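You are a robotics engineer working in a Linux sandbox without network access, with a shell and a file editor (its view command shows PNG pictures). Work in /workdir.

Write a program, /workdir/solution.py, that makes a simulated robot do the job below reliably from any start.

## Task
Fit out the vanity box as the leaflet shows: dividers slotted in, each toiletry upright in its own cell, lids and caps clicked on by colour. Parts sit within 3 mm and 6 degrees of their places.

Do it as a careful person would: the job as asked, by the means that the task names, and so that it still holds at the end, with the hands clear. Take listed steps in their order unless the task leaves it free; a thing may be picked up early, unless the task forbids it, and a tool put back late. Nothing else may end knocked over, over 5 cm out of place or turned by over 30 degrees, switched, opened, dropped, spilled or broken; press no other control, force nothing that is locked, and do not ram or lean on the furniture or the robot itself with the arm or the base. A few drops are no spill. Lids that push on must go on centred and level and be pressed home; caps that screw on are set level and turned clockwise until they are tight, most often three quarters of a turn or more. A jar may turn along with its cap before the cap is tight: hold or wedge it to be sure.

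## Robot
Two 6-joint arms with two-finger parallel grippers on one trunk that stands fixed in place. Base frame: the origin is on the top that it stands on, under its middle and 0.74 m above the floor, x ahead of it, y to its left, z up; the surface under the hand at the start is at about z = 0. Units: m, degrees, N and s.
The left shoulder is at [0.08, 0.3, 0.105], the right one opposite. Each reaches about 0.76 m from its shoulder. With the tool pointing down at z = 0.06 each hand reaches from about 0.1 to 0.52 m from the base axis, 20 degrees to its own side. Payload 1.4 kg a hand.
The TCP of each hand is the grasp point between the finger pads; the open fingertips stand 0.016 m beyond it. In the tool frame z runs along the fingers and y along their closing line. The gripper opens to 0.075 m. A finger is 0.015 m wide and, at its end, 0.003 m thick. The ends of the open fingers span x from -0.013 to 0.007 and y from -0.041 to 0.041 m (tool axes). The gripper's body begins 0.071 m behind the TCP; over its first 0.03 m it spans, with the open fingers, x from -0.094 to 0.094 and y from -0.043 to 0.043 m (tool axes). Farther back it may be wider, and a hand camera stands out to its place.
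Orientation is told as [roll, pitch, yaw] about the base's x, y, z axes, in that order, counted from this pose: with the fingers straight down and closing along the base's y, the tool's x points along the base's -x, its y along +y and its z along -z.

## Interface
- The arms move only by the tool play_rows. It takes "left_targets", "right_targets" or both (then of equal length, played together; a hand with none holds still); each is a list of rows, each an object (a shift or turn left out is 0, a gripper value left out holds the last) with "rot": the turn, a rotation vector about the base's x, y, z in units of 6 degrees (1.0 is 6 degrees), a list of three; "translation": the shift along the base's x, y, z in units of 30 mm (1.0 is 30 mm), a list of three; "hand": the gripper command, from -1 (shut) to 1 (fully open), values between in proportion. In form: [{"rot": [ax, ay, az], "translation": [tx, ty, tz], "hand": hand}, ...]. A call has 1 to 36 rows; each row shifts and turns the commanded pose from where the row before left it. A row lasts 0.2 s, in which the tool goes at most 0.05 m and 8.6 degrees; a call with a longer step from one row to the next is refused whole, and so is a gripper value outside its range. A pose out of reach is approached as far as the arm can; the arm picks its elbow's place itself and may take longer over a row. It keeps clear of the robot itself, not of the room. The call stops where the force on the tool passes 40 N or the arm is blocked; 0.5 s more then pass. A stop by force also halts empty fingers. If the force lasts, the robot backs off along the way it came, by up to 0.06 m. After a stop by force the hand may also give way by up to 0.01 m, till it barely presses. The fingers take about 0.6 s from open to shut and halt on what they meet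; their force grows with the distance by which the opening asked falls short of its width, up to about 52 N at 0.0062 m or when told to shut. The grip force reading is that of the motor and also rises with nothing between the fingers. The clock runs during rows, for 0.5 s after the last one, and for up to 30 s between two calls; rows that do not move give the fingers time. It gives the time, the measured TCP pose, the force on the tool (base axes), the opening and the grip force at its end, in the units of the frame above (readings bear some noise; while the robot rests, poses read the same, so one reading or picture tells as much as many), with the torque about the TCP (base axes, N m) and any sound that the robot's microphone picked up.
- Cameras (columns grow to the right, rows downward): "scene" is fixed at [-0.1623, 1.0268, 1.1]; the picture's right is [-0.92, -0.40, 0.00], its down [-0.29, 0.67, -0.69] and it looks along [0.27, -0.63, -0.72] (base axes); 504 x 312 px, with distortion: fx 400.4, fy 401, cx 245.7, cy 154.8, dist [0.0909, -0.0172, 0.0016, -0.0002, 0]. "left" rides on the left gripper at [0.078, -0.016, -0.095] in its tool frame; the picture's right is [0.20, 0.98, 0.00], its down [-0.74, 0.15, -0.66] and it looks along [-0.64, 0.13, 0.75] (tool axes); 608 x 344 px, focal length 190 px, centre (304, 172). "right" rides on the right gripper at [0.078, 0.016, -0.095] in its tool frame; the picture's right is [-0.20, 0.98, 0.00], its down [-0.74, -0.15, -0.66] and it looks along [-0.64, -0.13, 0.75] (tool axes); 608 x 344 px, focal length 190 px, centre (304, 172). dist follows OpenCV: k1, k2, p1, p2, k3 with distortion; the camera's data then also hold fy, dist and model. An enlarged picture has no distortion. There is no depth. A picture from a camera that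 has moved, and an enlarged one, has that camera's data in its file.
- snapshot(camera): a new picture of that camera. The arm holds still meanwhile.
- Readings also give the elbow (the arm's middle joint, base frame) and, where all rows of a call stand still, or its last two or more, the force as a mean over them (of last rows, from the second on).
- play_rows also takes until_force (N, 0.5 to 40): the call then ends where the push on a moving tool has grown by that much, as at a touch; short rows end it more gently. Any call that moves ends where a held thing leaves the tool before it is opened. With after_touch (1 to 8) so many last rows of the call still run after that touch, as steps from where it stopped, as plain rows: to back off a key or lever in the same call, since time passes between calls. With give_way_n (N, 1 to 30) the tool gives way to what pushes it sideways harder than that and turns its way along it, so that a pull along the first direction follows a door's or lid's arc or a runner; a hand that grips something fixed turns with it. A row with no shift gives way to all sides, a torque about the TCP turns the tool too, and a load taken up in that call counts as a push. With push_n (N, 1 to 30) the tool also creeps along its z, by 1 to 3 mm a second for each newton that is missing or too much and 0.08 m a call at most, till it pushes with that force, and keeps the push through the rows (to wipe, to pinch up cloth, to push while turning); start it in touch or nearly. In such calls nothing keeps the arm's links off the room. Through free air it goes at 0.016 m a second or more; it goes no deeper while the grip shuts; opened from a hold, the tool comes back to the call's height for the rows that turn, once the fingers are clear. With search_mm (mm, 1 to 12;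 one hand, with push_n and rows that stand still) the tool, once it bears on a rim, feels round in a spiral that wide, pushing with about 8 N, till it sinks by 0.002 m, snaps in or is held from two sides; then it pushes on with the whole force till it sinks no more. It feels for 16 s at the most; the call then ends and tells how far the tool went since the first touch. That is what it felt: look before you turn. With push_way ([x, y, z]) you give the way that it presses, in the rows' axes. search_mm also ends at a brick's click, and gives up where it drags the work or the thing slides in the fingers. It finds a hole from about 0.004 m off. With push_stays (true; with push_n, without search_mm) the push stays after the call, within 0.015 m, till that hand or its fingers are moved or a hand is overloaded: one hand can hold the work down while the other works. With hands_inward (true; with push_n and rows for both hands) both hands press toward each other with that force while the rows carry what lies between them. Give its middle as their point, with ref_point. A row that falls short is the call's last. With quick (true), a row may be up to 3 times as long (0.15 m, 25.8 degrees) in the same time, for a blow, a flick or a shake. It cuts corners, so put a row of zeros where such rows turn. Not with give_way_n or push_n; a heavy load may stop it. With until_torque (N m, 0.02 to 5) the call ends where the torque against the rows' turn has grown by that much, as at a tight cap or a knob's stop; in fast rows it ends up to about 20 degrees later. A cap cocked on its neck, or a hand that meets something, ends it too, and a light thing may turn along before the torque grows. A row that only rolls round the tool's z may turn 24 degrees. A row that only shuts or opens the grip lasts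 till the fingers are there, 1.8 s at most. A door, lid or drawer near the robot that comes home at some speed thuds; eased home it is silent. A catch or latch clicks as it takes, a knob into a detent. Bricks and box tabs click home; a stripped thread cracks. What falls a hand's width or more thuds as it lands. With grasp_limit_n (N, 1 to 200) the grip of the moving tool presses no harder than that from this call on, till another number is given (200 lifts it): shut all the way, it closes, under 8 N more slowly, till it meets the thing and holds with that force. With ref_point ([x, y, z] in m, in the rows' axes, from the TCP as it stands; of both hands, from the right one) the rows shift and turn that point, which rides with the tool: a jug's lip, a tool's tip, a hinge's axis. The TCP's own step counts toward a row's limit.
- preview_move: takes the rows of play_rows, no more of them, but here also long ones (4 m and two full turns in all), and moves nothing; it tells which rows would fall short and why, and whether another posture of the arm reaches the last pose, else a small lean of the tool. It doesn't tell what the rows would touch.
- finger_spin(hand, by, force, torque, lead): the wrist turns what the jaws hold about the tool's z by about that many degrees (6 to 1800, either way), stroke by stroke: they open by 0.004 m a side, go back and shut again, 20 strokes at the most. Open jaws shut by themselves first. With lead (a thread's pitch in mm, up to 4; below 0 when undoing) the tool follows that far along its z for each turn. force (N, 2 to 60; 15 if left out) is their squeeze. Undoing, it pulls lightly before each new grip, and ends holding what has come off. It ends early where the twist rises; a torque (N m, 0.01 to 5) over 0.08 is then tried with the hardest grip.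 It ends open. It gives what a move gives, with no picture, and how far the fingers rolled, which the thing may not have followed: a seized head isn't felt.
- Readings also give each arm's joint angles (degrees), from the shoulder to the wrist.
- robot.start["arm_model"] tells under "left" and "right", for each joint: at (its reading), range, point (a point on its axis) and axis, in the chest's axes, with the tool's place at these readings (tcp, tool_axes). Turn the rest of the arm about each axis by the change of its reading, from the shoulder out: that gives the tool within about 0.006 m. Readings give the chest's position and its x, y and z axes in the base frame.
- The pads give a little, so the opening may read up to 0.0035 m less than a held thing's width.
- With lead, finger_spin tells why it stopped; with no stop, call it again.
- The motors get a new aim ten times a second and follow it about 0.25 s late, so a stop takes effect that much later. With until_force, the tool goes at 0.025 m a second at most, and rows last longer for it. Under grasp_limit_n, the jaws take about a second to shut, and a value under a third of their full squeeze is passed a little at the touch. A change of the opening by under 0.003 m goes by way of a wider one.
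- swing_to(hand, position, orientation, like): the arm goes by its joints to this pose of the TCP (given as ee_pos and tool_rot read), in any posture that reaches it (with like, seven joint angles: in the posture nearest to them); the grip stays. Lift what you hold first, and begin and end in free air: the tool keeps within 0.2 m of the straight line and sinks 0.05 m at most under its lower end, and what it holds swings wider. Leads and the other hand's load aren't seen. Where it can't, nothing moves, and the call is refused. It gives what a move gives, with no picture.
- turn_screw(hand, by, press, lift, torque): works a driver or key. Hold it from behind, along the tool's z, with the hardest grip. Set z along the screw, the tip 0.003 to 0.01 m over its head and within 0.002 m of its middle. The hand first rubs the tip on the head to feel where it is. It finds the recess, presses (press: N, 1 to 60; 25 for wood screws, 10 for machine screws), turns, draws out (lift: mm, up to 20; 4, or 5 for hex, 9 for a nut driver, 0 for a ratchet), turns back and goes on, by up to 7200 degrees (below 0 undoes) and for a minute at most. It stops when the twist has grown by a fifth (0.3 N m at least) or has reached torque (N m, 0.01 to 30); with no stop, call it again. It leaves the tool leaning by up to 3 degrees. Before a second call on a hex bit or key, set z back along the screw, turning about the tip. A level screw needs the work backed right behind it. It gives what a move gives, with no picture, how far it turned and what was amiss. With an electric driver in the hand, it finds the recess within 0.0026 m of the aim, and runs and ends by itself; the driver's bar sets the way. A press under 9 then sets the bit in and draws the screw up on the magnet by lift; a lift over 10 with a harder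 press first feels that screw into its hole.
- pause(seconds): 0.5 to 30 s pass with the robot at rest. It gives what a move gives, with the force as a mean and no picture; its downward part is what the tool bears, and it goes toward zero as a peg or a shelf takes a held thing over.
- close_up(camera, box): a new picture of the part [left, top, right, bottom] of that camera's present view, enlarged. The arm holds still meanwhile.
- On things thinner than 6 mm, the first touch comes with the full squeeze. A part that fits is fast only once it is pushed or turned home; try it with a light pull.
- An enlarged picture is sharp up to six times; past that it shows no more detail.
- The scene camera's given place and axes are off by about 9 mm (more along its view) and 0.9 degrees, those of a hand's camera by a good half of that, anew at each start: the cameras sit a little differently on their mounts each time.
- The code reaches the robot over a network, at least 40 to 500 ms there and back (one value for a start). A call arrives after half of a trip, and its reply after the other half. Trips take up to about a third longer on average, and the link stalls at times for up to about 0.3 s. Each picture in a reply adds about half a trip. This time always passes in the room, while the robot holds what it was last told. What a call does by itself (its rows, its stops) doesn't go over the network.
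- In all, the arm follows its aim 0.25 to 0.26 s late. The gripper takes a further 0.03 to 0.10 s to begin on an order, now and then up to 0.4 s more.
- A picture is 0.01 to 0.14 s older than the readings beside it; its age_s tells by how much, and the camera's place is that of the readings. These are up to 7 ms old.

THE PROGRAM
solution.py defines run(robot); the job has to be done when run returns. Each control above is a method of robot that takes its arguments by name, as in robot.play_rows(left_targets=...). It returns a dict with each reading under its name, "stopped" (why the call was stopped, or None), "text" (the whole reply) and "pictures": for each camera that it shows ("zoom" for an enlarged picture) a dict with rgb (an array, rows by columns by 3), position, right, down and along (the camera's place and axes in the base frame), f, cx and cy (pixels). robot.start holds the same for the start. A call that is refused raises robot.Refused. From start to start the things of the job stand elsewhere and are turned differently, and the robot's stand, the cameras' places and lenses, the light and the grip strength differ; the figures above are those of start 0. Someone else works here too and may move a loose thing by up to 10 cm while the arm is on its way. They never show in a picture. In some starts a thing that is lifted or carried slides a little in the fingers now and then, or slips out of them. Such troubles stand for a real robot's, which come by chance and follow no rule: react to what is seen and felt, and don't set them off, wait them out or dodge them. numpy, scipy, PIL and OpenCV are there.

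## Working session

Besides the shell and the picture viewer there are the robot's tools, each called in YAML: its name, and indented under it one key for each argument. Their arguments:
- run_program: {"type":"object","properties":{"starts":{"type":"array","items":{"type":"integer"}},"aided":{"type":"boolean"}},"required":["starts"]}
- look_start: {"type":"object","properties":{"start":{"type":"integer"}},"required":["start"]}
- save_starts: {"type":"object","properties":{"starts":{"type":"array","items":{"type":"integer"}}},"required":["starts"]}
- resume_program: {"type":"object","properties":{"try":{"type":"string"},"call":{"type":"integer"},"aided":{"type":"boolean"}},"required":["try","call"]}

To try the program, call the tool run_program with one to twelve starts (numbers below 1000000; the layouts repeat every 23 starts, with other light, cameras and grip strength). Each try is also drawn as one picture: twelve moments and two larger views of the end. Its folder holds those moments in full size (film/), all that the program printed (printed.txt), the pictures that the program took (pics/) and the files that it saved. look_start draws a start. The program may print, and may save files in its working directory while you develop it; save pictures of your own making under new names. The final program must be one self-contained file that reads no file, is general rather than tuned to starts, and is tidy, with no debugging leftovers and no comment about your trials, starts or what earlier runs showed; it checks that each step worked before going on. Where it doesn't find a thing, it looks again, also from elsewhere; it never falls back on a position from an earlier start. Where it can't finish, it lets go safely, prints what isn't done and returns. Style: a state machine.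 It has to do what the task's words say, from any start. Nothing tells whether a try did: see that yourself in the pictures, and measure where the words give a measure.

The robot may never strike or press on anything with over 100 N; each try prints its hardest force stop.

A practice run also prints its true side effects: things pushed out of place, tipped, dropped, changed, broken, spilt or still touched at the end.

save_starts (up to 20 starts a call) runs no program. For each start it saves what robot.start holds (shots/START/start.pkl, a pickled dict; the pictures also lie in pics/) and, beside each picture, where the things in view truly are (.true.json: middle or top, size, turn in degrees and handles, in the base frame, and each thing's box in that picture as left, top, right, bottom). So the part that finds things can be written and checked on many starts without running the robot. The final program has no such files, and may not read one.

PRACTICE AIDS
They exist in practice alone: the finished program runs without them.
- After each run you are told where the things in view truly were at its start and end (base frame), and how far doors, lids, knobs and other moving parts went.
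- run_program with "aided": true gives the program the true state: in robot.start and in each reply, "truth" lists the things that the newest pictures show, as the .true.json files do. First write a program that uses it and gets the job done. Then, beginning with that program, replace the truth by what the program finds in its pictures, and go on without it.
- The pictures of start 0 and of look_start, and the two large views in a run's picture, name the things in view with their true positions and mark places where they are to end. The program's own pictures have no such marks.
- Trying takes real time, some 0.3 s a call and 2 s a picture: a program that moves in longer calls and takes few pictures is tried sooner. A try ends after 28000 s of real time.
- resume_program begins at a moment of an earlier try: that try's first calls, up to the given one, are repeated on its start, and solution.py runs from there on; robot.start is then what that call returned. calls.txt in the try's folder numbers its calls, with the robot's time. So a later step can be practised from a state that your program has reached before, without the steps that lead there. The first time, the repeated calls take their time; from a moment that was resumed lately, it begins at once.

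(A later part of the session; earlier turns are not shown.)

```bash
cd /workdir; cat src/a_geometry.py src/b_paints.py src/c_solids.py
```

```text
"""Fits out the vanity box: dividers, toiletries, caps and lids, in the leaflet's order.

Known shapes are fitted to the edges in the hand cameras' pictures, grasps and paths are planned
against those shapes, and a state machine (at the end of the file) takes each part to its place
and checks it there.
"""
import itertools
import time
from functools import cached_property, lru_cache

import cv2
import numpy as np
from scipy.linalg import block_diag
from scipy.optimize import least_squares
from scipy.spatial import ConvexHull
from scipy.spatial.distance import cdist
from scipy.spatial.transform import Rotation

MM = 0.001
DEG = np.pi / 180
EX, EY, EZ = np.eye(3)
SIDES = {"left": 1, "right": -1}


# ---------------------------------------------------------------- poses (4 x 4 matrices)

def unit(v):
    v = np.asarray(v, float)
    return v / np.maximum(np.linalg.norm(v, axis=-1, keepdims=True), 1e-12)


def norm(v):
    return np.linalg.norm(v, axis=-1)


def rot(w):
    """The rotation matrix of a rotation vector."""
    return cv2.Rodrigues(np.asarray(w, float).reshape(3))[0]


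def rotvec(R):
    return Rotation.from_matrix(R[..., :3, :3]).as_rotvec()


def spin(axis, angles):
    """Rotation matrices about the x, y or z axis (0, 1, 2)."""
    i, j = (axis + 1) % 3, (axis + 2) % 3
    R = np.zeros(np.shape(angles) + (3, 3))
    R[..., axis, axis] = 1
    R[..., i, i] = R[..., j, j] = np.cos(angles)
    R[..., j, i] = np.sin(angles)
    R[..., i, j] = -R[..., j, i]
    return R


def pose(p=(0, 0, 0), R=np.eye(3)):
    """A pose, or an array of poses, from places and rotation matrices."""
    T = np.zeros(np.broadcast_shapes(np.shape(p)[:-1], np.shape(R)[:-2]) + (4, 4))
    T[..., :3, :3], T[..., :3, 3], T[..., 3, 3] = R, p, 1
    return T


def inv(T):
    return pose(-T[:3, :3].T @ T[:3, 3], T[:3, :3].T)


def apply(T, points):
    """The points as carried by a pose, or by each of an array of poses."""
    place = T[..., :3, 3] if np.ndim(points) == 1 else T[..., None, :3, 3]
    return np.asarray(points) @ np.swapaxes(T[..., :3, :3], -1, -2) + place


def shifted(T, shift):
    return pose(T[..., :3, 3] + shift, T[..., :3, :3])


def turned(T, w, about):
    """T turned by the rotation vector w about a point."""
    R = rot(w)
    return pose(about + R @ (T[:3, 3] - about), R @ T[:3, :3])


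def nudged(T, twist):
    """T shifted by twist[:3] and turned about its own origin by twist[3:]."""
    return pose(T[:3, 3] + twist[:3], rot(twist[3:]) @ T[:3, :3])


def twist_to(A, B):
    """The twist that nudges A to B."""
    return np.concatenate([B[..., :3, 3] - A[..., :3, 3], rotvec(B @ np.swapaxes(pose(R=A[..., :3, :3]), -1, -2))], -1)


def turn_between(a, b):
    """The shortest rotation vector from direction a to direction b."""
    axis = np.cross(a, b)
    if norm(axis) < 1e-9:
        axis = np.cross(a, [0.3, 0.8, 0.5])
    return unit(axis) * angle_between(a, b)


def angle_between(a, b):
    return np.arccos(np.clip(np.sum(unit(a) * unit(b), axis=-1), -1, 1))


def heading(v):
    return np.arctan2(v[1], v[0])


def flat_pose(x, y, yaw=0.0, z=0.0):
    return pose((x, y, z), rot(yaw * EZ))


def wrap(angle, period=2 * np.pi):
    return (angle + period / 2) % period - period / 2


# ---------------------------------------------------------------- colours

# Against the table's grey: hue (degrees), its spread, range of saturation, range of brightness.
PAINTS = {
    "any": None,
    "label": None,
    "table": (0, 180, (0.0, 0.008), (0.45, 1.2)),
    "skirting": (42, 15, (0.08, 0.5), (0.08, 0.42)),
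    "board": (27, 4, (0.38, 0.6), (0.4, 1.3)),
    "wood": (19, 11, (0.2, 0.72), (0.08, 0.8)),
    "felt": (145, 12, (0.13, 0.35), (0.1, 0.8)),
    "ply": (34, 5, (0.15, 0.38), (0.3, 1.8)),
    "white": (0, 35, (0.033, 0.11), (0.58, 2.2)),
    "paper": (-10, 20, (0.03, 0.07), (0.9, 2.0)),
    "snow": (0, 180, (0.0, 0.06), (1.45, 2.2)),
    "steel": (0, 180, (0.0, 0.11), (0.45, 2.2)),
    "black": (0, 180, (0.0, 0.14), (0.06, 0.45)),
    "pink": (-11, 7, (0.33, 0.6), (0.33, 1.3)),
    "green": (110, 17, (0.36, 0.75), (0.14, 0.9)),
    "yellow": (45, 4, (0.55, 1.0), (0.35, 1.3)),
    "orange": (23, 4, (0.7, 1.15), (0.33, 1.2)),
    "purple": (-80, 16, (0.22, 0.5), (0.25, 1.0)),
    "blue": (-137, 7, (0.35, 0.95), (0.2, 1.3)),
    "red": (2, 6, (0.55, 1.45), (0.18, 1.2)),
    "balm": (40, 3, (0.32, 0.45), (0.8, 1.6)),
    "clay": (43, 4, (0.17, 0.25), (0.7, 1.4)),
}
PAINT = {name: i for i, name in enumerate(PAINTS)}
PAINT_NAMES = list(PAINTS)


def tones(rgb, white):
    """Two chroma coordinates and the logarithm of brightness, against the table's colour."""
    c = rgb / white
    level = c.mean(-1) + 0.02
    return np.stack([(2 * c[..., 0] - c[..., 1] - c[..., 2]) / (3 * level),
                     (c[..., 1] - c[..., 2]) / (np.sqrt(3) * level), np.log(level)], -1)


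def likeness(tone, paint):
    """How well tones suit a paint, from 0 to 1."""
    if PAINTS[paint] is None:
        return np.ones(tone.shape[:-1], np.float32)
    hue, spread, (pale, deep), (dark, bright) = PAINTS[paint]
    x, y, level = tone[..., 0], tone[..., 1], tone[..., 2]
    saturation = np.hypot(x, y)
    off_hue = np.maximum(np.abs(wrap(np.arctan2(y, x) - hue * DEG)) - spread * DEG, 0) * saturation
    off_saturation = saturation - np.clip(saturation, pale, deep)
    off_level = level - np.clip(level, np.log(dark), np.log(bright))
    noise = 0.012 + 0.006 * np.exp(-level) + 0.1 * saturation
    miss = (off_hue ** 2 + off_saturation ** 2) / noise ** 2 + (off_level / 0.2) ** 2
    return (1 / (1 + miss * miss)).astype(np.float32)


# ---------------------------------------------------------------- solids

class Shape:
    """What all solids share. Each has corners, and can cast rays, give its lines and tell distances."""

    @cached_property
    def bounds(self):
        return self.corners.min(0), self.corners.max(0)

    @cached_property
    def reach(self):
        return norm(self.corners - np.mean(self.bounds, 0)).max()

    @cached_property
    def skin(self):
        """Points spread evenly over the surface, their normals and paints, and the area of each."""
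        rng, middle, hits = np.random.default_rng(0), np.mean(self.bounds, 0), []
        for way in unit(rng.normal(size=(60, 3))):
            eye = middle + 30 * self.reach * way
            rays = unit(rng.uniform(*self.bounds, (60, 3)) - eye)
            depth, normal, paint = self.cast(eye, rays)
            hits.append(np.c_[eye + rays * np.minimum(depth, 99)[:, None], normal, paint][depth < 99])
        hits = np.vstack(hits)
        hits = hits[spread_out(hits[:, :3], 140 if self.reach < 0.06 else 260)]
        return hits[:, :3], hits[:, 3:6], hits[:, 6].astype(int), ConvexHull(self.corners).area / len(hits)


def spread_out(points, count):
    """The indices of so many of the points, each as far as can be from those before it."""
    chosen, gaps = [], np.full(len(points), np.inf)
    for _ in range(min(count, len(points))):
        chosen.append(gaps.argmax())
        gaps = np.minimum(gaps, norm(points - points[chosen[-1]]))
    return np.array(chosen, int)


class Blocks(Shape):
    """Convex solids, each given by its corners and its paint."""

    def __init__(self, solids):
        planes, edges = [], []
        for corners, _ in solids:
            hull = ConvexHull(corners)
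            planes.append(np.unique(hull.equations.round(7), axis=0))
            for i, face in enumerate(hull.simplices):
                for k, j in enumerate(hull.neighbors[i]):
                    if j > i and hull.equations[i, :3] @ hull.equations[j, :3] < 0.98:
                        edges.append(hull.points[np.delete(face, k)])
        most = max(map(len, planes))
        self.planes = np.array([np.resize(p, (most, 4)) for p in planes])
        self.paints = np.array([PAINT[paint] for _, paint in solids])
        self.edges = np.array(edges)
        self.corners = np.vstack([corners for corners, _ in solids])

    def cast(self, eye, rays):
        """Depth, normal and paint where each ray first meets a solid."""
        count, most, _ = self.planes.shape
        normals = self.planes[..., :3]
        height = normals @ eye + self.planes[..., 3]
        slope = (rays @ normals.reshape(-1, 3).T).reshape(-1, count, most)
        t = -height / np.where(np.abs(slope) < 1e-12, 1e-12, slope)
        inward = np.where(slope <= -1e-12, t, -np.inf)
        enter, leave = inward.max(2), np.where(slope > -1e-12, t, np.inf).min(2)
        enter = np.where((enter < leave) & (enter > 0), enter, np.inf)
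        each, first = np.arange(len(rays)), enter.argmin(1)
        return enter[each, first], normals[first, inward[each, first].argmax(1)], self.paints[first]

    def lines(self, eye):
        return self.edges

    def distance(self, points):
        """How far the points lie outside, at least; below zero inside."""
        count, most, _ = self.planes.shape
        flat = self.planes.reshape(-1, 4)
        return (points @ flat[:, :3].T + flat[:, 3]).reshape(-1, count, most).max(2).min(1)


class Lathe(Shape):
    """A solid of revolution about z: a profile of (radius, height in mm, paint of the band from there on)."""

    def __init__(self, profile):
        self.nodes = np.array([node[:2] for node in profile], float) * MM
        self.paints = np.array([PAINT[node[2]] for node in profile[:-1]])
        (self.r0, self.z0), (self.dr, self.dz) = self.nodes[:-1].T, np.diff(self.nodes, axis=0).T
        a = np.linspace(0, 2 * np.pi, 49)
        rings = np.array([np.c_[r * np.cos(a), r * np.sin(a), z + 0 * a] for r, z in self.nodes if r > 0])
        self.rings = np.stack([rings[:, :-1], rings[:, 1:]], 2).reshape(-1, 2, 3)
        self.corners = rings[:, :-1:3].reshape(-1, 3)
        self.outline = np.unique(ConvexHull(np.vstack([self.nodes, self.nodes * [-1, 1]])).equations, axis=0)

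    def cast(self, eye, rays):
        flat = np.abs(self.dz) < 1e-9
        k = self.dr / np.where(flat, 1, self.dz)
        radius = self.r0 + k * (eye[2] - self.z0)
        dz = np.where(np.abs(rays[:, 2:]) < 1e-9, 1e-9, rays[:, 2:])
        a = (rays[:, :2] ** 2).sum(1, keepdims=True) - (k * dz) ** 2
        a = np.where(np.abs(a) < 1e-12, 1e-12, a)
        b = rays[:, :2] @ eye[:2, None] - radius * k * dz
        root = b * b - a * (eye[:2] @ eye[:2] - radius ** 2)
        wide = np.sqrt(np.maximum(root, 0))
        t = np.where(flat, (self.z0 - eye[2]) / dz, (-b - np.sign(self.dz) * wide) / a)
        x, y = eye[0] + t * rays[:, :1], eye[1] + t * rays[:, 1:2]
        along = np.where(flat, (np.hypot(x, y) - self.r0) / np.where(flat, self.dr, 1),
                         (eye[2] + t * dz - self.z0) / np.where(flat, 1, self.dz))
        t = np.where((flat | (root > 0)) & (along >= 0) & (along <= 1) & (t > 0), t, np.inf)
        each, first = np.arange(len(rays)), t.argmin(1)
        out = unit(np.c_[x[each, first], y[each, first]])
        return t[each, first], unit(np.c_[out * self.dz[first, None], -self.dr[first]]), self.paints[first]

    def lines(self, eye):
        """The rings, and the lines along which the sight from the eye grazes the bands."""
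        band = self.dz > 0.4 * MM
        r0, z0, dr, dz = self.r0[band], self.z0[band], self.dr[band], self.dz[band]
        cos = (r0 + dr / dz * (eye[2] - z0)) / max(np.hypot(*eye[:2]), 1e-9)
        lines = [self.rings]
        for sign in (-1, 1):
            a = heading(eye) + sign * np.arccos(np.clip(cos, -1, 1))
            ends = [np.c_[r * np.cos(a), r * np.sin(a), z] for r, z in ((r0, z0), (r0 + dr, z0 + dz))]
            lines.append(np.stack(ends, 1)[np.abs(cos) < 1])
        return np.vstack(lines)

    def distance(self, points):
        flat = np.c_[np.hypot(points[:, 0], points[:, 1]), points[:, 2]]
        return (flat @ self.outline[:, :2].T + self.outline[:, 2]).max(1)


class Balls(Shape):
    """A chain of balls, for the links of an arm."""

    def __init__(self, centres, radii):
        self.centres, self.radii = centres, radii
        self.corners = np.vstack([centres - radii[:, None], centres + radii[:, None]])

    def cast(self, eye, rays):
        to = self.centres - eye
        along = rays @ to.T
        inside = self.radii ** 2 - (to * to).sum(1) + along ** 2
        depth = np.where((inside > 0) & (along > 0), along - np.sqrt(np.abs(inside)), np.inf).min(1)
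        return depth, -rays, np.full(len(rays), PAINT["any"])

    def distance(self, points):
        return (cdist(points, self.centres) - self.radii).min(1)


def cuboid(x, y, z, paint):
    """A solid for Blocks from its ranges in mm."""
    return np.array(list(itertools.product(x, y, z)), float) * MM, paint


UPRIGHT = (0, 0, 0)


class Thing:
    """A shape at a pose T, which is None while the thing is not found.

    cues are the paints that it is sought by. Each of its rests is a tilt, the play of that tilt and
    a roll about its own axis, in degrees.
    """

    def __init__(self, name, shape, T=None, paint=None):
        self.name, self.shape, self.T, self.paint = name, shape, T, paint
        self.middle, self.reach = np.mean(shape.bounds, 0), shape.reach
        self.cues, self.rests = [paint], [UPRIGHT]

    def at(self, T):
        return Thing(self.name, self.shape, T, self.paint)

    @property
    def centre(self):
        return apply(self.T, self.middle)

    @property
    def corners(self):
        return apply(self.T, self.shape.corners)

    def distance(self, points):
        return self.shape.distance((points - self.T[:3, 3]) @ self.T[:3, :3])


def cast(things, eye, rays):
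    """For unit rays: the index of the thing first met (-1 for none), the depth, the normal and the paint."""
    which, depth = np.full(len(rays), -1), np.full(len(rays), np.inf)
    normal, paint = np.zeros((len(rays), 3)), np.full(len(rays), PAINT["any"])
    for i, thing in enumerate(things):
        to = thing.centre - eye
        near = np.flatnonzero(to @ to - np.maximum(rays @ to, 0) ** 2 < thing.reach ** 2)
        if len(near):
            R = thing.T[:3, :3]
            t, n, p = thing.shape.cast((eye - thing.T[:3, 3]) @ R, rays[near] @ R)
            won = t < depth[near]
            near = near[won]
            which[near], depth[near], normal[near], paint[near] = i, t[won], n[won] @ R.T, p[won]
    return which, depth, normal, paint
```

```bash
cd /workdir; cat src/d_shapes.py src/e_view.py
```

```text
# ---------------------------------------------------------------- the box and its parts (mm; origin in the middle of the foot)

FLOOR, RIM = 9.0, 46.0
COLUMN, ROW = 63.0, 57.0


def box_shape():
    inner, wall, pitch, slot = (92, 83), (96, 87), (COLUMN, ROW), 7.7
    solids = [cuboid((-wall[0], wall[0]), (-wall[1], wall[1]), (0, FLOOR - 0.1), "wood"),
              cuboid((-inner[0], inner[0]), (-inner[1], inner[1]), (1, FLOOR), "felt")]
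    for s in (-1, 1):
        solids.append(cuboid((s * wall[0], s * 104), (-95, 95), (0, RIM), "wood"))
        solids.append(cuboid((-wall[0], wall[0]), (s * wall[1], s * 95), (0, RIM), "wood"))
        for axis in (0, 1):
            end, a, b = wall[1 - axis], (pitch[1 - axis] - slot) / 2, (pitch[1 - axis] + slot) / 2
            for span in ((-end, -b), (-a, a), (b, end)):
                ranges = [(s * inner[axis], s * wall[axis]), span]
                solids.append(cuboid(ranges[axis], ranges[1 - axis], (FLOOR - 0.1, RIM), "wood"))
    return Blocks(solids)


def divider_shape(length, pitch, notches_up):
    notched, whole = ((17, 34), (0, 17)) if notches_up else ((0, 17), (17, 34))
    end, a, b = length / 2, pitch / 2 - 3, pitch / 2 + 3
    return Blocks([cuboid((-end, end), (-2.5, 2.5), whole, "ply")]
                  + [cuboid(span, (-2.5, 2.5), notched, "ply") for span in ((-end, -b), (-a, a), (b, end))])


def turned_shape(*bands):
    """A Lathe from its outline, foot first, as (radius, height, paint from there on); both ends are bevelled."""
    (foot, _, paint), (top, height, top_paint) = bands[0], bands[-1]
    return Lathe([(0, 0, paint), (foot - 1.5, 0, paint), (foot, 1.5, paint), *bands[1:-1],
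                  (top, height - 1.3, bands[-2][2]), (top - 1.3, height, top_paint), (0, height, None)])


def bottle_shape(paint, height, collar, neck):
    shoulder, neck_foot = height - 24, height - 11
    return turned_shape((21.5, 0, paint), (21.5, 0.38 * shoulder, "label"), (21.5, 0.94 * shoulder, paint),
                        (21.5, shoulder, paint), (collar, neck_foot, paint), (neck, neck_foot, "white"),
                        (neck, height, "white"))


def pot_shape(paint, filling, radius):
    return Lathe([(0, 0, paint), (radius - 1.5, 0, paint), (radius, 1.5, paint), (radius, 12, "label"),
                  (radius, 43.5, paint), (radius, 46.5, paint), (radius - 3.6, 46.5, paint), (radius - 3.6, 53.7, paint),
                  (radius - 4.9, 55, paint), (radius - 6, 55, filling), (0, 55, None)])


def cover_shape(paint, radius, height, bore, depth):
    return Lathe([(0, depth, paint), (bore, depth, paint), (bore, 0, paint), (radius, 0, paint),
                  (radius, height - 1.5, paint), (radius - 1.5, height, paint), (0, height, None)])


class Part(Thing):
    """A thing that goes into the box.

    kind is "divider", "round", "carton" or "cover"; home is its pose in the box's frame, or for a cover in that of
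    its host; band is the range of heights (mm) at which the fingers can hold it.
    """

    def __init__(self, name, kind, shape, paint, home, band, host=None):
        super().__init__(name, shape, None, paint)
        self.kind, self.home, self.band, self.host = kind, home, band, host
        self.round = isinstance(shape, Lathe)
        self.size = shape.bounds[1] - shape.bounds[0]
        self.cover, self.placed, self.attempts = None, False, 0
        if host:
            host.cover = self
        rolls = (0, 90) if kind == "carton" else (0,)
        self.rests = [UPRIGHT] + [(tilt, play, roll) for roll in rolls for tilt, play in ((90, 0), (45, 35))]
        self.rests += [(180, 0, 0)] * (kind != "carton") + [(160, 15, 0)] * (kind == "cover")


def leaflet_parts():
    """The parts in the leaflet's order. The box's front is at its -y; columns and rows count from the middle cell."""
    def cell(column, row, yaw=0):
        return flat_pose(column * COLUMN * MM, row * ROW * MM, yaw * DEG, FLOOR * MM)

    def cover(name, host, shape, seat):
        return Part(name, "cover", shape, host.paint, pose(seat * MM * EZ), (0, shape.bounds[1][2] / MM), host)

    def carton(name, paint, height, column):
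        shape = Blocks([cuboid((-25, 25), (-21.5, 21.5), (0, height), paint)])
        return Part(name, "carton", shape, paint, cell(column, 0), (10, height))

    long, short = divider_shape(191, COLUMN, True), divider_shape(173, ROW, False)
    dividers = [Part("long divider", "divider", long, "ply", cell(0, s / 2), (14, 34)) for s in (1, -1)]
    dividers += [Part("short divider", "divider", short, "ply", cell(s / 2, 0, 90), (14, 34)) for s in (-1, 1)]
    rose = Part("rose water bottle", "round", bottle_shape("pink", 84, 12, 8), "pink", cell(-1, 1), (15, 60))
    oil = Part("hair oil bottle", "round", bottle_shape("green", 94, 13, 9.5), "green", cell(0, 1), (15, 70))
    talc = Part("talc tin", "round", turned_shape((22.5, 0, "yellow"), (22.5, 86, "yellow"), (16.3, 94, "yellow"),
                                                  (14, 94, "steel"), (14, 102, "steel")), "yellow", cell(1, 1), (20, 86))
    caps = [cover("hair oil cap", oil, cover_shape("green", 13.3, 19, 10.5, 13), 83),
            cover("rose water cap", rose, cover_shape("pink", 11.8, 19, 9, 13), 73)]
    tub = Part("cotton bud tub", "round", turned_shape((22, 0, "white"), (22, 69.5, "white"), (23, 69.5, "white"),
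                                                       (23, 79, "white")), "white", cell(-1, 0), (15, 68))
    cartons = [carton("sandal soap carton", "orange", 66, 0), carton("henna carton", "purple", 76, 1)]
    pots, lids = [], []
    for column, name, paint, filling, radius in ((-1, "cold cream", "blue", "snow", 23.5), (0, "balm", "red", "balm", 21.5),
                                                 (1, "face clay", "black", "clay", 22.5)):
        pots.append(Part(name + " pot", "round", pot_shape(paint, filling, radius), paint, cell(column, -1), (12, 46.5)))
        pots[-1].cues = [paint, filling]
        lids.append(cover(name + " lid", pots[-1], cover_shape(paint, radius, 13, radius - 3, 9), 46.5))
    return dividers + [rose, oil, talc] + caps + [tub] + cartons + pots + lids


# ---------------------------------------------------------------- what else stands on the table (mm)

BOARD_TOP = 8.0
RACK_SLOTS = (-130, -80, -30, 20)


def board_shape(with_rails):
    rails = [cuboid((x + s * 3, x + s * 7), (-90, 90), (BOARD_TOP, 18), "any") for x in RACK_SLOTS for s in (-1, 1)]
    return Blocks([cuboid((-160, 160), (-135, 135), (0, BOARD_TOP), "board")] + rails * with_rails)


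def leaflet_shape():
    """A sheet that leans back on a prop."""
    def prism(outline, half_width, paint):
        return np.array([(x, y, z) for x, z in outline for y in (-half_width, half_width)]) * MM, paint

    return Blocks([prism(((0, 7), (149, 264), (152, 262), (3, 5)), 210, "paper"),
                   prism(((2, 0), (150, 258), (200, 0)), 195, "any")])


def slab(name, x, y, z):
    return Thing(name, Blocks([cuboid(x, y, z, "any")]), np.eye(4))


def post(x, y, radius, height):
    return Thing("stand", Lathe([(0, 0, "any"), (radius, 0, "any"), (radius, height, "any"), (0, height, None)]), flat_pose(x, y))


# ---------------------------------------------------------------- the robot's own shape (mm, in the tool's frame)

# A finger, level by level: z, its far and near edge in x, its inner and outer face in y from the pad.
FINGER_LEVELS = np.array([(16, -4.1, 7, 0, 2.6), (3, -15, 7.4, 0, 4.7), (-12, -27.2, 7.5, 0.6, 7.2),
                          (-35, -47.6, 8.4, 1.9, 15.8), (-50, -71.3, 6.3, 4.1, 24.4), (-61, -94, 5.6, 3, 26.2)])
FINGERS = {s: Blocks([(np.array([(x, s * y, z) for z, far, near, *ys in pair for x in (far, near) for y in ys]) * MM, "black")
                      for pair in zip(FINGER_LEVELS, FINGER_LEVELS[1:])]) for s in (-1, 1)}
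SLIDES = {s: Blocks([cuboid((-44, 7), (s * 26, -s * 42), (-68, -59), "any")]) for s in (-1, 1)}
PALM = Blocks([cuboid((-85, 9), (-44, 44), (-83, -62), "any"), cuboid((-72, -14), (-30, 30), (-190, -83), "any")])
WIDEST = 0.075


def hand_things(side, T, width):
    """The fingers, then the rest of the hand that its own camera sees."""
    jaws = {s: T @ pose(s * width / 2 * EY) for s in (-1, 1)}
    return ([Thing("finger", FINGERS[s], jaws[s]) for s in (-1, 1)]
            + [Thing("slide", SLIDES[SIDES[side]], jaws[SIDES[side]]), Thing("palm", PALM, T)])


@lru_cache(maxsize=None)
def hand_balls(side, width_mm):
    """Centres and radii of balls that cover the hand; on the fingers they are mere points."""
    balls = []
    for z in (16, 12, 8, 4, 0, -4, -8, -12, -17, -22, -28, -35, -42, -50, -56, -61, -68):
        far, near, inner, outer = (np.interp(-z, -FINGER_LEVELS[:, 0], FINGER_LEVELS[:, k]) for k in range(1, 5))
        section = [(x, outer) for x in np.linspace(far, near, int((near - far) / (6 - z / 8)) + 2)]
        section += [(x, inner) for x in np.linspace(far, near, 3)]
        balls += [(x, s * (width_mm / 2 + y), z, 0) for x, y in section for s in (-1, 1)]
    balls += [(x, y, -70, 14) for x in np.linspace(-76, -4, 5) for y in np.linspace(-32, 32, 5)]
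    balls += [(-44, 0, z, 32) for z in (-105, -135, -165)]
    balls += [(x, -SIDES[side] * 9, -116, 12) for x in (0, 20, 40, 60)] + [(86, -SIDES[side] * 18, -104, 20)]
    balls = np.array(balls) * MM
    return balls[:, :3], balls[:, 3]
# ---------------------------------------------------------------- pictures and the fitting of shapes to them

def project(X, f, centre):
    """The pixels of points in a camera's frame; far outside the picture for those behind it."""
    return np.where(X[..., 2:] > 5 * MM, f * X[..., :2] / np.maximum(X[..., 2:], MM) + centre, -1e4)


class View:
    """A picture with its camera's pose T (x right, y down, z along the sight).

    riders are the things that move with the camera, in its frame; robot is the rest of the robot as it stood.
    """

    def __init__(self, rgb, f, centre, T, white):
        self.rgb, self.f, self.centre, self.T = np.asarray(rgb, np.float32), f, np.asarray(centre, float), T
        self.size = np.array(self.rgb.shape[1::-1])
        self.soft = cv2.GaussianBlur(self.rgb, (0, 0), 0.7)
        self.riders, self.robot = [], []
        self.balance(white)

    def balance(self, white):
        self.white = np.asarray(white, np.float32)
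        self.tone = tones(self.soft, self.white)
        self.maps, self.half = {}, None

    @property
    def hiders(self):
        return [thing.at(self.T @ thing.T) for thing in self.riders] + self.robot

    @property
    def eye(self):
        return self.T[:3, 3]

    def local(self, points):
        return (points - self.eye) @ self.T[:3, :3]

    def project(self, points):
        return project(self.local(points), self.f, self.centre)

    def inside(self, uv, border=0):
        return ((uv >= border) & (uv <= self.size - 1 - border)).all(-1)

    def rays(self, uv):
        xy = (np.asarray(uv, float) - self.centre) / self.f
        return unit(np.concatenate([xy, np.ones_like(xy[..., :1])], -1)) @ self.T[:3, :3].T

    def on_level(self, uv, z):
        """Where the sight through pixels meets the height z."""
        rays = self.rays(uv)
        return self.eye + rays * (z - self.eye[2]) / np.minimum(rays[..., 2:], -0.02)

    def map(self, paint):
        if paint not in self.maps:
            self.maps[paint] = likeness(self.tone, paint)
        return self.maps[paint]

    def coarser(self, halvings):
        """The same view with fewer pixels."""
        if not halvings:
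            return self
        if self.half is None:
            w, h = self.size // 2
            rgb = cv2.resize(self.rgb[:2 * h, :2 * w], (w, h), interpolation=cv2.INTER_AREA)
            self.half = View(rgb, self.f / 2, (self.centre - 0.5) / 2, self.T, self.white)
        self.half.T = self.T
        return self.half.coarser(halvings - 1)


def sample(image, uv):
    uv = np.asarray(uv, np.float32)
    grid = uv.reshape(len(uv), -1, 2)
    out = cv2.remap(image, grid, None, cv2.INTER_LINEAR, borderMode=cv2.BORDER_REPLICATE)
    return out.reshape(uv.shape[:-1] + image.shape[2:])


def expected_edges(view, thing, world, most=260):
    """Points on the thing's visible edges: place, pixel, direction across, paints on either side; and the edges' length."""
    lines = apply(thing.T, thing.shape.lines(apply(inv(thing.T), view.eye)))
    pieces = np.ceil(norm(lines[:, 1] - lines[:, 0]) / (8 * MM) + 1e-9).astype(int)
    line = np.repeat(np.arange(len(lines)), pieces)
    step = ((lines[:, 1] - lines[:, 0]) / pieces[:, None])[line]
    starts = lines[line, 0] + step * (np.arange(len(line)) - np.repeat(np.cumsum(pieces) - pieces, pieces))[:, None]
    a, b = view.project(starts), view.project(starts + step)
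    lengths = np.where(view.inside(a, -20) & view.inside(b, -20), norm(b - a), 0)
    ends = np.cumsum(lengths)
    gap = max(2.5, ends[-1] / (4 * most))
    marks = np.arange(gap / 2, ends[-1], gap)
    k = np.searchsorted(ends, marks)
    points = starts[k] + step[k] * (1 - (ends[k] - marks) / lengths[k])[:, None]
    uv, across = view.project(points), unit(b - a)[k, ::-1] * [1, -1]
    keep = view.inside(uv, 3)
    if keep.any():
        keep[keep] = cast(world, view.eye, view.rays(uv[keep]))[1] > norm(points[keep] - view.eye) - 1.5 * MM
    points, uv, across = points[keep], uv[keep], across[keep]
    if not len(points):
        return points, uv, across, np.zeros((0, 2), int), 0.0
    beside = uv[:, None] + across[:, None] * np.array([-2.2, -0.6, 0.6, 2.2])[:, None]
    which, depth, normal, paint = (x.reshape((len(uv), 4) + x.shape[1:])
                                   for x in cast(world, view.eye, view.rays(beside.reshape(-1, 2))))
    depth = np.minimum(depth, 9)
    own = (which[:, 1:3] == world.index(thing)).any(1)
    edge = ((paint[:, 1] != paint[:, 2]) | (np.sum(normal[:, 1] * normal[:, 2], 1) < 0.8)
            | (np.abs(depth[:, 1] - depth[:, 2]) > 0.08 * depth[:, 1]))
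    clean = (paint[:, 0] == paint[:, 1]) & (paint[:, 2] == paint[:, 3])
    labels = (paint[:, 1:3] == PAINT["label"]).any(1) & (which[:, 1] == which[:, 2])
    keep = np.flatnonzero(own & edge & clean & ~labels)
    length, keep = gap * len(keep), keep[np.linspace(0, len(keep) - 1, min(most, len(keep))).astype(int)]
    return points[keep], uv[keep], across[keep], paint[keep][:, 1:3], length


def seen_edges(view, uv, across, paints, reach):
    """Up to three edges in the picture across each expected one: their offsets in pixels and their merits."""
    t = np.arange(-reach - 3, reach + 3.1, 0.5)
    path = uv[:, None] + across[:, None] * t[:, None]
    along = (across[:, ::-1] * [1, -1])[:, None]
    colour = sum(sample(view.soft, path + k * along) for k in (-1.2, 0, 1.2)) / (3 * view.white)
    change = norm(colour[:, 2:] - colour[:, :-2])[:, 3:-3]
    level = colour.mean(2)[:, 4:-4]
    sides = np.ones((2, 2) + change.shape)
    tone = tones(colour, np.ones(3))
    for side in (0, 1):
        for paint in np.unique(paints[:, side]):
            rows = paints[:, side] == paint
            like = likeness(tone[rows], PAINT_NAMES[paint])
            sides[side, 0, rows], sides[side, 1, rows] = like[:, :-8], like[:, 8:]
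    suits = (0.06 + sides[0, 0]) * (0.06 + sides[1, 1])
    vague = np.array([PAINTS[name] is None for name in PAINT_NAMES])[paints]
    suits *= np.where(vague[:, 1:] & ~vague[:, :1], 1 - 0.75 * sides[0, 1], 1)
    suits *= np.where(vague[:, :1] & ~vague[:, 1:], 1 - 0.75 * sides[1, 0], 1)
    contrast = (change / (0.035 + 0.06 * level)) ** 2
    merit = (suits * contrast / (1 + contrast))[:, 1:-1]
    before, here, after = change[:, :-2], change[:, 1:-1], change[:, 2:]
    merit = np.where((here > before) & (here >= after) & view.inside(path[:, 5:-5], 1), merit, 0)
    offset = t[5:-5] + 0.25 * np.clip((before - after) / np.minimum(before - 2 * here + after, -1e-9), -1, 1)
    best = np.argsort(-merit, 1)[:, :3]
    return np.take_along_axis(offset, best, 1), np.take_along_axis(merit, best, 1)


def firmness(shift, turn, frame=np.eye(4)):
    """The information matrix of a pose known to so many mm and degrees (one number, or one for each axis of a frame)."""
    axes = np.kron(np.eye(2), frame[:3, :3])
    return axes @ np.diag(np.r_[np.ones(3) * shift * MM, np.ones(3) * turn * DEG] ** -2.0) @ axes.T


def stages_for(view, thing, error):
    """The stages of a fit that begins up to so many mm off."""
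    pixels = error * MM * view.f / norm(thing.centre - view.eye)
    halvings = int(np.clip(np.ceil(np.log2(pixels / 6)), 0, 3))
    return [(halvings, 7)] + [(h, 5) for h in range(halvings, -1, -1)] + [(0, 2.5)]


class Fit:
    """Moves cameras and things until the things' edges lie on those in the pictures.

    free maps a view or a thing to the firmness of its present pose; marks are things that stay put.
    Each stage tells how often the pictures are halved and how many pixels away an edge is sought.
    For each thing, length then tells how many pixels of edge should show, and share how much of that does.
    """

    def __init__(self, views, world, free, marks=(), stages=((1, 7), (0, 5), (0, 2.5))):
        self.views, self.world, self.movers = views, world, list(free)
        self.things = [m for m in self.movers if m not in views] + list(marks)
        self.guess = [m.T for m in self.movers]
        self.prior = block_diag(*free.values())
        self.gained, self.share, self.length = 0 * self.prior, {}, {}
        for halvings, reach in stages:
            self.step(halvings, reach)

    def slopes(self, view, focal, thing, points, across):
        """How the movers' twists shift the points across their edges, in pixels."""
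        X = view.local(points)
        push = focal / X[:, 2:] * np.c_[across, -np.sum(across * X[:, :2], 1) / X[:, 2]] @ view.T[:3, :3].T
        J = np.zeros((len(points), len(self.prior)))
        for i, mover in enumerate(self.movers):
            if mover is view or mover is thing:
                J[:, 6 * i:6 * i + 6] = (1 if mover is thing else -1) * np.c_[push, np.cross(points - mover.T[:3, 3], push)]
        return J

    def step(self, halvings, reach):
        found = []
        self.share, self.length = dict.fromkeys(self.things, 0.0), dict.fromkeys(self.things, 0.0)
        for view in self.views:
            coarse, world = view.coarser(halvings), view.hiders + self.world
            for i, thing in enumerate(self.things):
                points, uv, across, paints, length = expected_edges(coarse, thing, world)
                self.length[thing] += length
                if len(uv):
                    blur = np.hypot(0.5, 0.15 * MM * coarse.f / norm(points - view.eye))
                    worth = min(1, 40 / len(uv)) / blur ** 2
                    found.append((self.slopes(view, coarse.f, thing, points, across), np.full(len(uv), i), worth)
                                 + seen_edges(coarse, uv, across, paints, reach))
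        if not found:
            return
        J, owner, worth, offset, merit = (np.concatenate(x) for x in zip(*found))
        strayed = np.concatenate([twist_to(guess, m.T) for guess, m in zip(self.guess, self.movers)])
        move = np.zeros(len(self.prior))
        for width in np.geomspace(reach * 0.7, max(0.6, reach / 6), 9):
            weight = merit * np.exp(-0.5 * ((offset - (J @ move)[:, None]) / width) ** 2)
            weight *= worth[:, None] / (weight.sum(1, keepdims=True) + 0.12) / max(1.0, width / 1.5) ** 2
            self.gained = J.T @ (J * weight.sum(1)[:, None])
            move = np.linalg.solve(self.gained + self.prior, J.T @ (weight * offset).sum(1) - self.prior @ strayed)
        for i, mover in enumerate(self.movers):
            mover.T = nudged(mover.T, move[6 * i:6 * i + 6])
        close = np.abs(offset - (J @ move)[:, None]) < 1.1
        matched = np.minimum((merit * close).max(1) / 0.3, 1)
        for i, thing in enumerate(self.things):
            if self.length[thing]:
                self.share[thing] = matched[owner == i].mean()

    def doubt(self, mover):
        """The covariance of a mover's twist."""
        i = 6 * self.movers.index(mover)
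        return np.linalg.inv(self.gained + self.prior)[i:i + 6, i:i + 6]
```

```bash
cd /workdir; cat src/f_kinematics.py src/g_arm.py
```

```text
# ---------------------------------------------------------------- the arms' kinematics (radians)

UPPER_ARM, FOREARM, ELBOW_KINK, WRIST_LINK = 0.264, 0.2522, 13.76 * DEG, 0.074
TCP_FROM_WRIST = np.array([0.044, 0.0, 0.1653])
JOINT_LOW = np.array([-148, -88, 2, -88, 2, -118]) * DEG
JOINT_HIGH = np.array([173, 118, 175, 88, 178, 118]) * DEG
DOWN = np.diag([-1.0, 1.0, -1.0])


def shoulder_axis(side):
    return np.array([0.06, 0.3 * SIDES[side], 0.105])


def chain(side, q):
    """For joint angles (..., 6): a point on each joint's axis, the axes, and the tool's pose."""
    s, q = SIDES[side], np.asarray(q, float)
    base = spin(2, -s * q[..., 0])
    upper, fore = base @ spin(1, q[..., 1]), base @ spin(1, q[..., 1] + q[..., 2] - ELBOW_KINK)
    link = base @ spin(1, q[..., 1:4].sum(-1))
    R = link @ spin(0, -s * (q[..., 4] - np.pi / 2)) @ spin(2, -s * q[..., 5])
    root = shoulder_axis(side) + 0 * base[..., 0]
    shoulder = root + 0.02 * base[..., 0]
    elbow = shoulder + UPPER_ARM * upper[..., 2]
    knuckle = elbow + FOREARM * fore[..., 2]
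    wrist = knuckle + WRIST_LINK * link[..., 2]
    T = pose(wrist + R @ TCP_FROM_WRIST, R)
    axes = [-s * base[..., 2], base[..., 1], base[..., 1], base[..., 1], -s * link[..., 0], -s * R[..., 2]]
    return np.stack([root, shoulder, elbow, knuckle, wrist, wrist], -2), np.stack(axes, -2), T


def forward(side, q):
    return chain(side, q)[2]


def inverse(side, T):
    """Joint angles for tool poses (..., 4, 4); NaN where the arm is too short."""
    s, R = SIDES[side], T[..., :3, :3]
    wrist = T[..., :3, 3] - R @ TCP_FROM_WRIST - shoulder_axis(side)
    bearing = np.arctan2(wrist[..., 1], wrist[..., 0])
    local = spin(2, -bearing) @ R
    pitch = np.arctan2(local[..., 0, 2], local[..., 2, 2]) % (2 * np.pi)
    roll = -np.arcsin(np.clip(local[..., 1, 2], -1, 1))
    rest = spin(0, -roll) @ spin(1, -pitch) @ local
    u = np.hypot(wrist[..., 0], wrist[..., 1]) - 0.02 - WRIST_LINK * np.sin(pitch)
    v = wrist[..., 2] - WRIST_LINK * np.cos(pitch)
    cos = (u * u + v * v - UPPER_ARM ** 2 - FOREARM ** 2) / (2 * UPPER_ARM * FOREARM)
    bend = np.arccos(np.where(np.abs(cos) <= 1, cos, np.nan))
    lift = np.arctan2(u, v) - np.arctan2(FOREARM * np.sin(bend), UPPER_ARM + FOREARM * np.cos(bend))
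    return np.stack([-s * bearing, lift, bend + ELBOW_KINK, pitch - lift - bend - ELBOW_KINK,
                     np.pi / 2 - s * roll, -s * np.arctan2(rest[..., 1, 0], rest[..., 0, 0])], -1)


def joint_room(q):
    """How far the joints are from their ends, the elbow from straight and the wrist from the first axis.

    It is an angle, below zero where there is no such posture.
    """
    bend = q[..., 2] - ELBOW_KINK
    out = UPPER_ARM * np.sin(q[..., 1]) + FOREARM * np.sin(q[..., 1] + bend) + WRIST_LINK * np.sin(q[..., 1:4].sum(-1))
    ends = np.minimum(q - JOINT_LOW, JOINT_HIGH - q).min(-1)
    return np.nan_to_num(np.min([ends, bend - 12 * DEG, (out - 0.03) / 0.25], 0), nan=-1.0)


def jacobian(side, q):
    """The tool's twist for a turn of each joint."""
    points, axes, T = chain(side, q)
    return np.c_[np.cross(axes, T[:3, 3] - points), axes].T


def weight_torques(side, q):
    """Roughly what the arm's own weight asks of each joint, in N m."""
    points, axes, T = chain(side, q)
    masses = [(1, 1.5, (points[..., 1, :] + points[..., 2, :]) / 2), (2, 1.0, (points[..., 2, :] + points[..., 3, :]) / 2),
              (3, 0.8, points[..., 4, :]), (5, 0.75, T[..., :3, 3] + T[..., :3, :3] @ [-0.04, 0, -0.09])]
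    torque = np.zeros(np.shape(q))
    for last, mass, at in masses:
        lever = np.cross(at[..., None, :] - points, -9.81 * mass * EZ)
        torque[..., :last + 1] += np.sum(lever * axes, -1)[..., :last + 1]
    return torque


def tool_pose(p, yaw, tilt=0.0, roll=0.0):
    """The tool pointing down, leant by tilt toward the heading yaw; its camera is on the side it leans away from."""
    return pose(p, rot(yaw * EZ) @ rot(-tilt * EY) @ rot(roll * EX) @ DOWN)




LINK_RADII = np.array([42] + [36] * 5 + [42, 36] + [30] * 4 + [38, 36, 34, 34]) * MM


def link_balls(side, q):
    """Centres (..., 16, 3) of balls of LINK_RADII that cover the arm from the shoulder to the wrist."""
    points, axes, _ = chain(side, q)
    shoulder, elbow, knuckle, wrist = (points[..., k, :] for k in (1, 2, 3, 4))
    bend = elbow + 0.06 * unit(np.cross(knuckle - elbow, axes[..., 2, :]))
    outward = SIDES[side] * axes[..., 4, :]
    balls = [shoulder + (elbow - shoulder) * k / 6 for k in range(7)] + [bend + (knuckle - bend) * k / 5 for k in range(6)]
    return np.stack(balls + [wrist, wrist + 0.04 * outward, wrist + 0.07 * outward], -2)
# ---------------------------------------------------------------- the arms

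class Trouble(Exception):
    """A step did not go as planned."""


class Link:
    """The connection to the robot: its arms, its latest readings, the clicks heard, and the pose each hand was last told."""

    def __init__(self, robot):
        self.robot, self.reading, self.clicks, self.heard = robot, dict(robot.start), 0, time.monotonic()
        self.aims = {side: self.measured(side) for side in SIDES}
        self.arms = [Arm(self, side) for side in SIDES]

    def measured(self, side):
        R = Rotation.from_euler("xyz", self.reading[side + "_tool_rot"], degrees=True).as_matrix()
        return pose(self.reading[side + "_ee_pos"], R @ DOWN)

    def call(self, control, **arguments):
        reply = getattr(self.robot, control)(**arguments)
        self.heard = time.monotonic()
        self.reading.update(reply)
        self.clicks += "click" in reply["text"]
        if reply["stopped"] or "now the measured one" in reply["text"]:
            self.aims = {side: self.measured(side) for side in SIDES}
            for arm in self.arms:
                arm.drift = np.zeros(6)
        return reply

    def play(self, side, rows, aim, **options):
        """Plays rows that end at an aim, and returns why the robot stopped (None if it did not)."""
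        before, self.aims[side] = self.aims[side], aim
        try:
            return self.call("play_rows", **{side + "_targets": rows}, **options)["stopped"]
        except self.robot.Refused:
            self.aims[side] = before
            raise

    def keep_alive(self):
        """Lets the robot hear from the program during long computations."""
        if time.monotonic() > self.heard + 20:
            self.call("pause", seconds=0.5)


def in_steps(poses):
    """The poses, with more between those that are too far apart for one row."""
    steps = [poses[0]]
    for start, end in zip(poses, poses[1:]):
        twist = twist_to(start, end)
        count = int(max(norm(twist[:3]) / 0.048, norm(twist[3:]) / (8.3 * DEG))) + 1
        steps += [nudged(start, twist * k / count) for k in range(1, count + 1)]
    return np.array(steps)


def camera_pose(picture):
    axes = np.array([picture["right"], picture["down"], picture["along"]]).T
    return pose(picture["position"], Rotation.from_matrix(axes).as_matrix())


# How far a joint trails its aim: unloaded, and for each N m that it bears.
FRICTION = np.array([0.24, 0.22, 0.19, 0.52, 0.42, 0.36]) * DEG
LOAD_FRICTION = np.array([0, 0.07, 0.07, 0.07, 0.3, 0]) * DEG
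PRESLIDE = 0.1 * DEG
LEVEL = np.array([1, 1, 0.4])  # in placing things, height matters less than the rest
SUBSETS = np.array(list(itertools.product((0.0, 1.0), repeat=6)))

# What calibration finds for an arm: the joints' offsets, their give per N m, and the twists of its foot and camera.
OFFSET, GIVE, FOOT, MOUNT = (slice(k, k + 6) for k in range(0, 24, 6))
USUAL_ERRORS = np.r_[np.zeros(6), np.array([0, 0.05, 0.2, 0.3, 1, 0]) * DEG, np.zeros(12)]
ERROR_SPREAD = np.r_[[2.5 * DEG] * 6, np.array([0.01, 0.06, 0.12, 0.3, 0.7, 0.01]) * DEG,
                     [6 * MM] * 3, 0.8 * DEG, 0.8 * DEG, 0.01 * DEG, [5 * MM] * 3, [0.5 * DEG] * 3]


class Arm:
    """One arm. Postures are true joint angles; the motors' readings differ from them by the calibrated errors."""

    def __init__(self, link, side):
        self.link, self.side = link, side
        picture = link.reading["pictures"][side]
        self.given_mount = inv(link.measured(side)) @ camera_pose(picture)
        self.focal, self.centre = picture["f"], np.array([picture["cx"], picture["cy"]]) - 0.5
        self.size = np.array(picture["rgb"].shape[1::-1])
        self.errors, self.white = USUAL_ERRORS.copy(), np.full(3, 140.0)
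        self.held, self.hold, self.drift = None, None, np.zeros(6)

    # -- where it is

    def slack(self, motors, errors):
        return errors[OFFSET] + errors[GIVE] * weight_torques(self.side, motors)

    def foot(self, errors):
        stand = pose(shoulder_axis(self.side))
        return nudged(stand, errors[FOOT]) @ inv(stand)

    def camera_for(self, motors, errors):
        hand = self.foot(errors) @ forward(self.side, motors + self.slack(motors, errors))
        return hand @ nudged(self.given_mount, errors[MOUNT])

    @property
    def base(self):
        return self.foot(self.errors)

    @property
    def mount(self):
        return nudged(self.given_mount, self.errors[MOUNT])

    @property
    def motors(self):
        return inverse(self.side, self.link.measured(self.side))

    @property
    def posture(self):
        return self.posture_at(self.motors)

    @property
    def hand(self):
        return self.hand_at(self.posture)

    @property
    def width(self):
        return self.link.reading[self.side + "_width"]

    def posture_at(self, motors):
        return motors + self.slack(motors, self.errors)

    def hand_at(self, q):
        return self.base @ forward(self.side, q)

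    def posture_for(self, T):
        return inverse(self.side, inv(self.base) @ T)

    def motors_for(self, q):
        return q - self.slack(q - self.slack(q, self.errors), self.errors)

    def room(self, q):
        return joint_room(self.motors_for(q))

    def limbs(self, q):
        return Thing("arm", Balls(apply(self.base, link_balls(self.side, q)), LINK_RADII), np.eye(4))

    def body(self, q, width):
        """The arm as an obstacle."""
        centres, radii = hand_balls(self.side, round(width / MM))
        hand = Thing("hand", Balls(centres[radii > 0], radii[radii > 0]), self.hand_at(q))
        return [self.limbs(q), hand] + hand_things(self.side, hand.T, width)[:2]

    # -- moving

    def send(self, aims, opening=None, **options):
        """Plays poses, as the motors see them, and returns why the robot stopped (None if it did not)."""
        aims = in_steps([self.link.aims[self.side], *aims])
        for first in range(1, len(aims), 36):
            batch = aims[first - 1:first + 36]
            rows = [{"translation": (step[:3] / 0.03).tolist(), "rot": (step[3:] / (6 * DEG)).tolist()}
                    for step in twist_to(batch[:-1], batch[1:])]
            if opening is not None:
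                rows[0]["hand"] = float(np.clip(2 * opening / WIDEST - 1, -1, 1))
            stopped = self.link.play(self.side, rows, batch[-1], **options)
            if self.held:
                self.held.T = self.hand @ self.hold
            if stopped:
                return stopped
        return None

    @property
    def friction(self):
        return FRICTION + LOAD_FRICTION * np.abs(weight_torques(self.side, self.motors))

    @property
    def lead(self):
        """How far each joint's aim is ahead of it."""
        return inverse(self.side, self.link.aims[self.side]) - self.motors - self.drift

    def draw(self, postures, free=True, **options):
        """Draws the joints through postures, one a row, with their aims ahead by as much as friction holds them back.

        The aims drift a little from what they are told; after a move through free air, the joints' lag shows by how much.
        """
        path, aims, lead = np.vstack([self.motors, self.motors_for(np.array(postures))]), [], self.lead
        frictions = FRICTION + LOAD_FRICTION * np.abs(weight_torques(self.side, path[1:]))
        for motors, step, friction in zip(path[1:], np.diff(path, axis=0), frictions):
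            lead = np.sign(step) * friction + (lead - np.sign(step) * friction) * np.exp(-np.abs(step) / PRESLIDE)
            aims.append(np.clip(motors + lead + self.drift, JOINT_LOW, JOINT_HIGH))
        stopped = self.send(forward(self.side, np.array(aims)), **options)
        if free and not stopped:
            moved, friction = self.motors - path[0], frictions[-1]
            slid = (np.abs(lead) > 0.8 * friction) & ((moved * np.sign(lead) > 1.5 * PRESLIDE) | (np.ptp(path, axis=0) > 2 * DEG))
            lag = np.where(slid, lead, np.clip(self.lead, -friction, friction))
            self.drift = np.clip(self.drift + self.lead - lag, -1.2 * DEG, 1.2 * DEG)
        return stopped

    def paced(self, postures, speeds):
        """One posture a row along a path; speeds are the shares of full speed between its postures."""
        postures = np.array(postures)
        steps = twist_to(forward(self.side, postures[:-1]), forward(self.side, postures[1:]))
        rows = np.max([norm(steps[:, :3]) / 0.04, norm(steps[:, 3:]) / (6.5 * DEG),
                       np.abs(np.diff(postures, axis=0)).max(1) / (8 * DEG)], 0) / speeds
        marks = np.r_[0, np.cumsum(rows + 1e-9)]
        pace = np.r_[0.4, 0.75, np.ones(max(0, int(np.ceil(marks[-1] - 2.2)))), 0.7, 0.35] if marks[-1] > 1 else np.ones(1)
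        times = np.cumsum(pace) / pace.sum() * marks[-1]
        return np.array([np.interp(times, marks, joint) for joint in postures.T]).T

    def follow(self, postures, speeds=1.0, **options):
        """Goes along a path that begins where the arm is, and returns why the robot stopped, if it did."""
        rows = self.paced([self.posture, *postures], speeds)
        return self.draw([*rows, rows[-1]], **options)

    def line_to(self, T):
        """Postures along the straight line to a pose."""
        start = self.hand
        twist = twist_to(start, T)
        count = int(max(norm(twist[:3]) / (8 * MM), norm(twist[3:]) / (3 * DEG))) + 1
        postures = self.posture_for(np.array([nudged(start, twist * k / count) for k in range(1, count + 1)]))
        if self.room(postures).min() < -0.5 * DEG:
            raise Trouble("a pose is out of reach")
        return postures

    def glide(self, T, speed=0.4, **options):
        """Moves straight to a pose through free air."""
        stopped = self.follow(self.line_to(T), speed, **options)
        if stopped:
            raise Trouble(stopped)

    def miss(self, T, points):
        """How far the worst of some points, given in the tool's frame, is from where the pose T would put it."""
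        return norm((apply(self.hand, points) - apply(T, points)) * LEVEL).max()

    def nudge(self, T, points):
        """A step toward a pose close by. A joint that moves lands a little off, so only those move that are worth it."""
        arms = apply(self.hand, points) - self.hand[:3, 3]
        twists = np.kron(np.eye(2), self.base[:3, :3]) @ jacobian(self.side, self.posture)
        J = ((twists[:3].T[:, None] + np.cross(twists[3:].T[:, None], arms)) * LEVEL).reshape(6, -1).T
        wanted, options = ((apply(T, points) - apply(self.hand, points)) * LEVEL).ravel(), []
        for moving in SUBSETS:
            A = J * moving
            step = np.linalg.solve(A.T @ A + len(points) * (0.3 * MM / DEG) ** 2 * np.eye(6), A.T @ wanted)
            scatter = moving * (0.03 * DEG + 0.12 * np.abs(np.sign(step) * self.friction - self.lead))
            options.append((np.sum((A @ step - wanted) ** 2) + np.sum((J * scatter) ** 2), step))
        return min(options, key=lambda each: each[0])[1]

    def settle(self, T, points, tolerance=0.8 * MM, tries=6, **options):
        """Works the joints toward a pose nearby until the points are within the tolerance."""
        for _ in range(tries):
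            if self.miss(T, points) < tolerance:
                return
            if self.miss(T, points) > 10 * MM:
                self.glide(T)
            else:
                stopped = self.draw([self.posture + self.nudge(T, points)], **options)
                if stopped:
                    raise Trouble(stopped)

    def feel_in(self, force, width):
        """Presses downward with so many N, feeling round within so many mm for a way in."""
        self.send([self.link.aims[self.side]] * 3, push_n=force, search_mm=width, push_way=[0, 0, -1])

    def swing_up(self):
        """Lifts the hand a little by its joints, after which its aim is known."""
        T = forward(self.side, rise(self, self.motors, 0.02)[-1])
        angles = Rotation.from_matrix(T[:3, :3] @ DOWN).as_euler("xyz", degrees=True)
        self.link.call("swing_to", hand=self.side, position=T[:3, 3].tolist(), orientation=angles.tolist())
        self.link.aims[self.side] = T

    def open_to(self, width, **options):
        self.send([self.link.aims[self.side]], opening=width, **options)

    # -- seeing

    def look(self, points=None):
        """A picture from the hand's camera, enlarged round the points if there are any."""
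        T, box = self.hand @ self.mount, None
        if points is not None:
            uv = np.clip(project(apply(inv(T), points), self.focal, self.centre), 0, self.size)
            half = min(0.5, max(0.1, ((np.ptp(uv, axis=0) / 2 + 12) / self.size).max())) * self.size
            middle = np.clip((uv.min(0) + uv.max(0)) / 2, half, self.size - half)
            if half[0] < 0.45 * self.size[0]:
                box = [int(x) for x in np.r_[middle - half, middle + half]]
        if box:
            picture = self.link.call("close_up", camera=self.side, box=box)["pictures"]["zoom"]
        else:
            picture = self.link.call("snapshot", camera=self.side)["pictures"][self.side]
        return Shot(picture, self)


class Shot(View):
    """A view from a hand, with the readings at which it was taken."""

    def __init__(self, picture, arm):
        super().__init__(picture["rgb"], picture["f"], (picture["cx"] - 0.5, picture["cy"] - 0.5), None, arm.white)
        self.arm, self.stance = arm, {each: (each.motors, each.width) for each in arm.link.arms}
        self.place()

    def place(self):
        """Works out where the camera and the robot were, by the present calibration."""
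        self.robot = []
        for arm, (motors, width) in self.stance.items():
            q = arm.posture_at(motors)
            if arm is self.arm:
                self.T, self.riders = arm.hand_at(q) @ arm.mount, hand_things(arm.side, inv(arm.mount), width)
            self.robot += [arm.limbs(q)] if arm is self.arm else arm.body(q, width)
```

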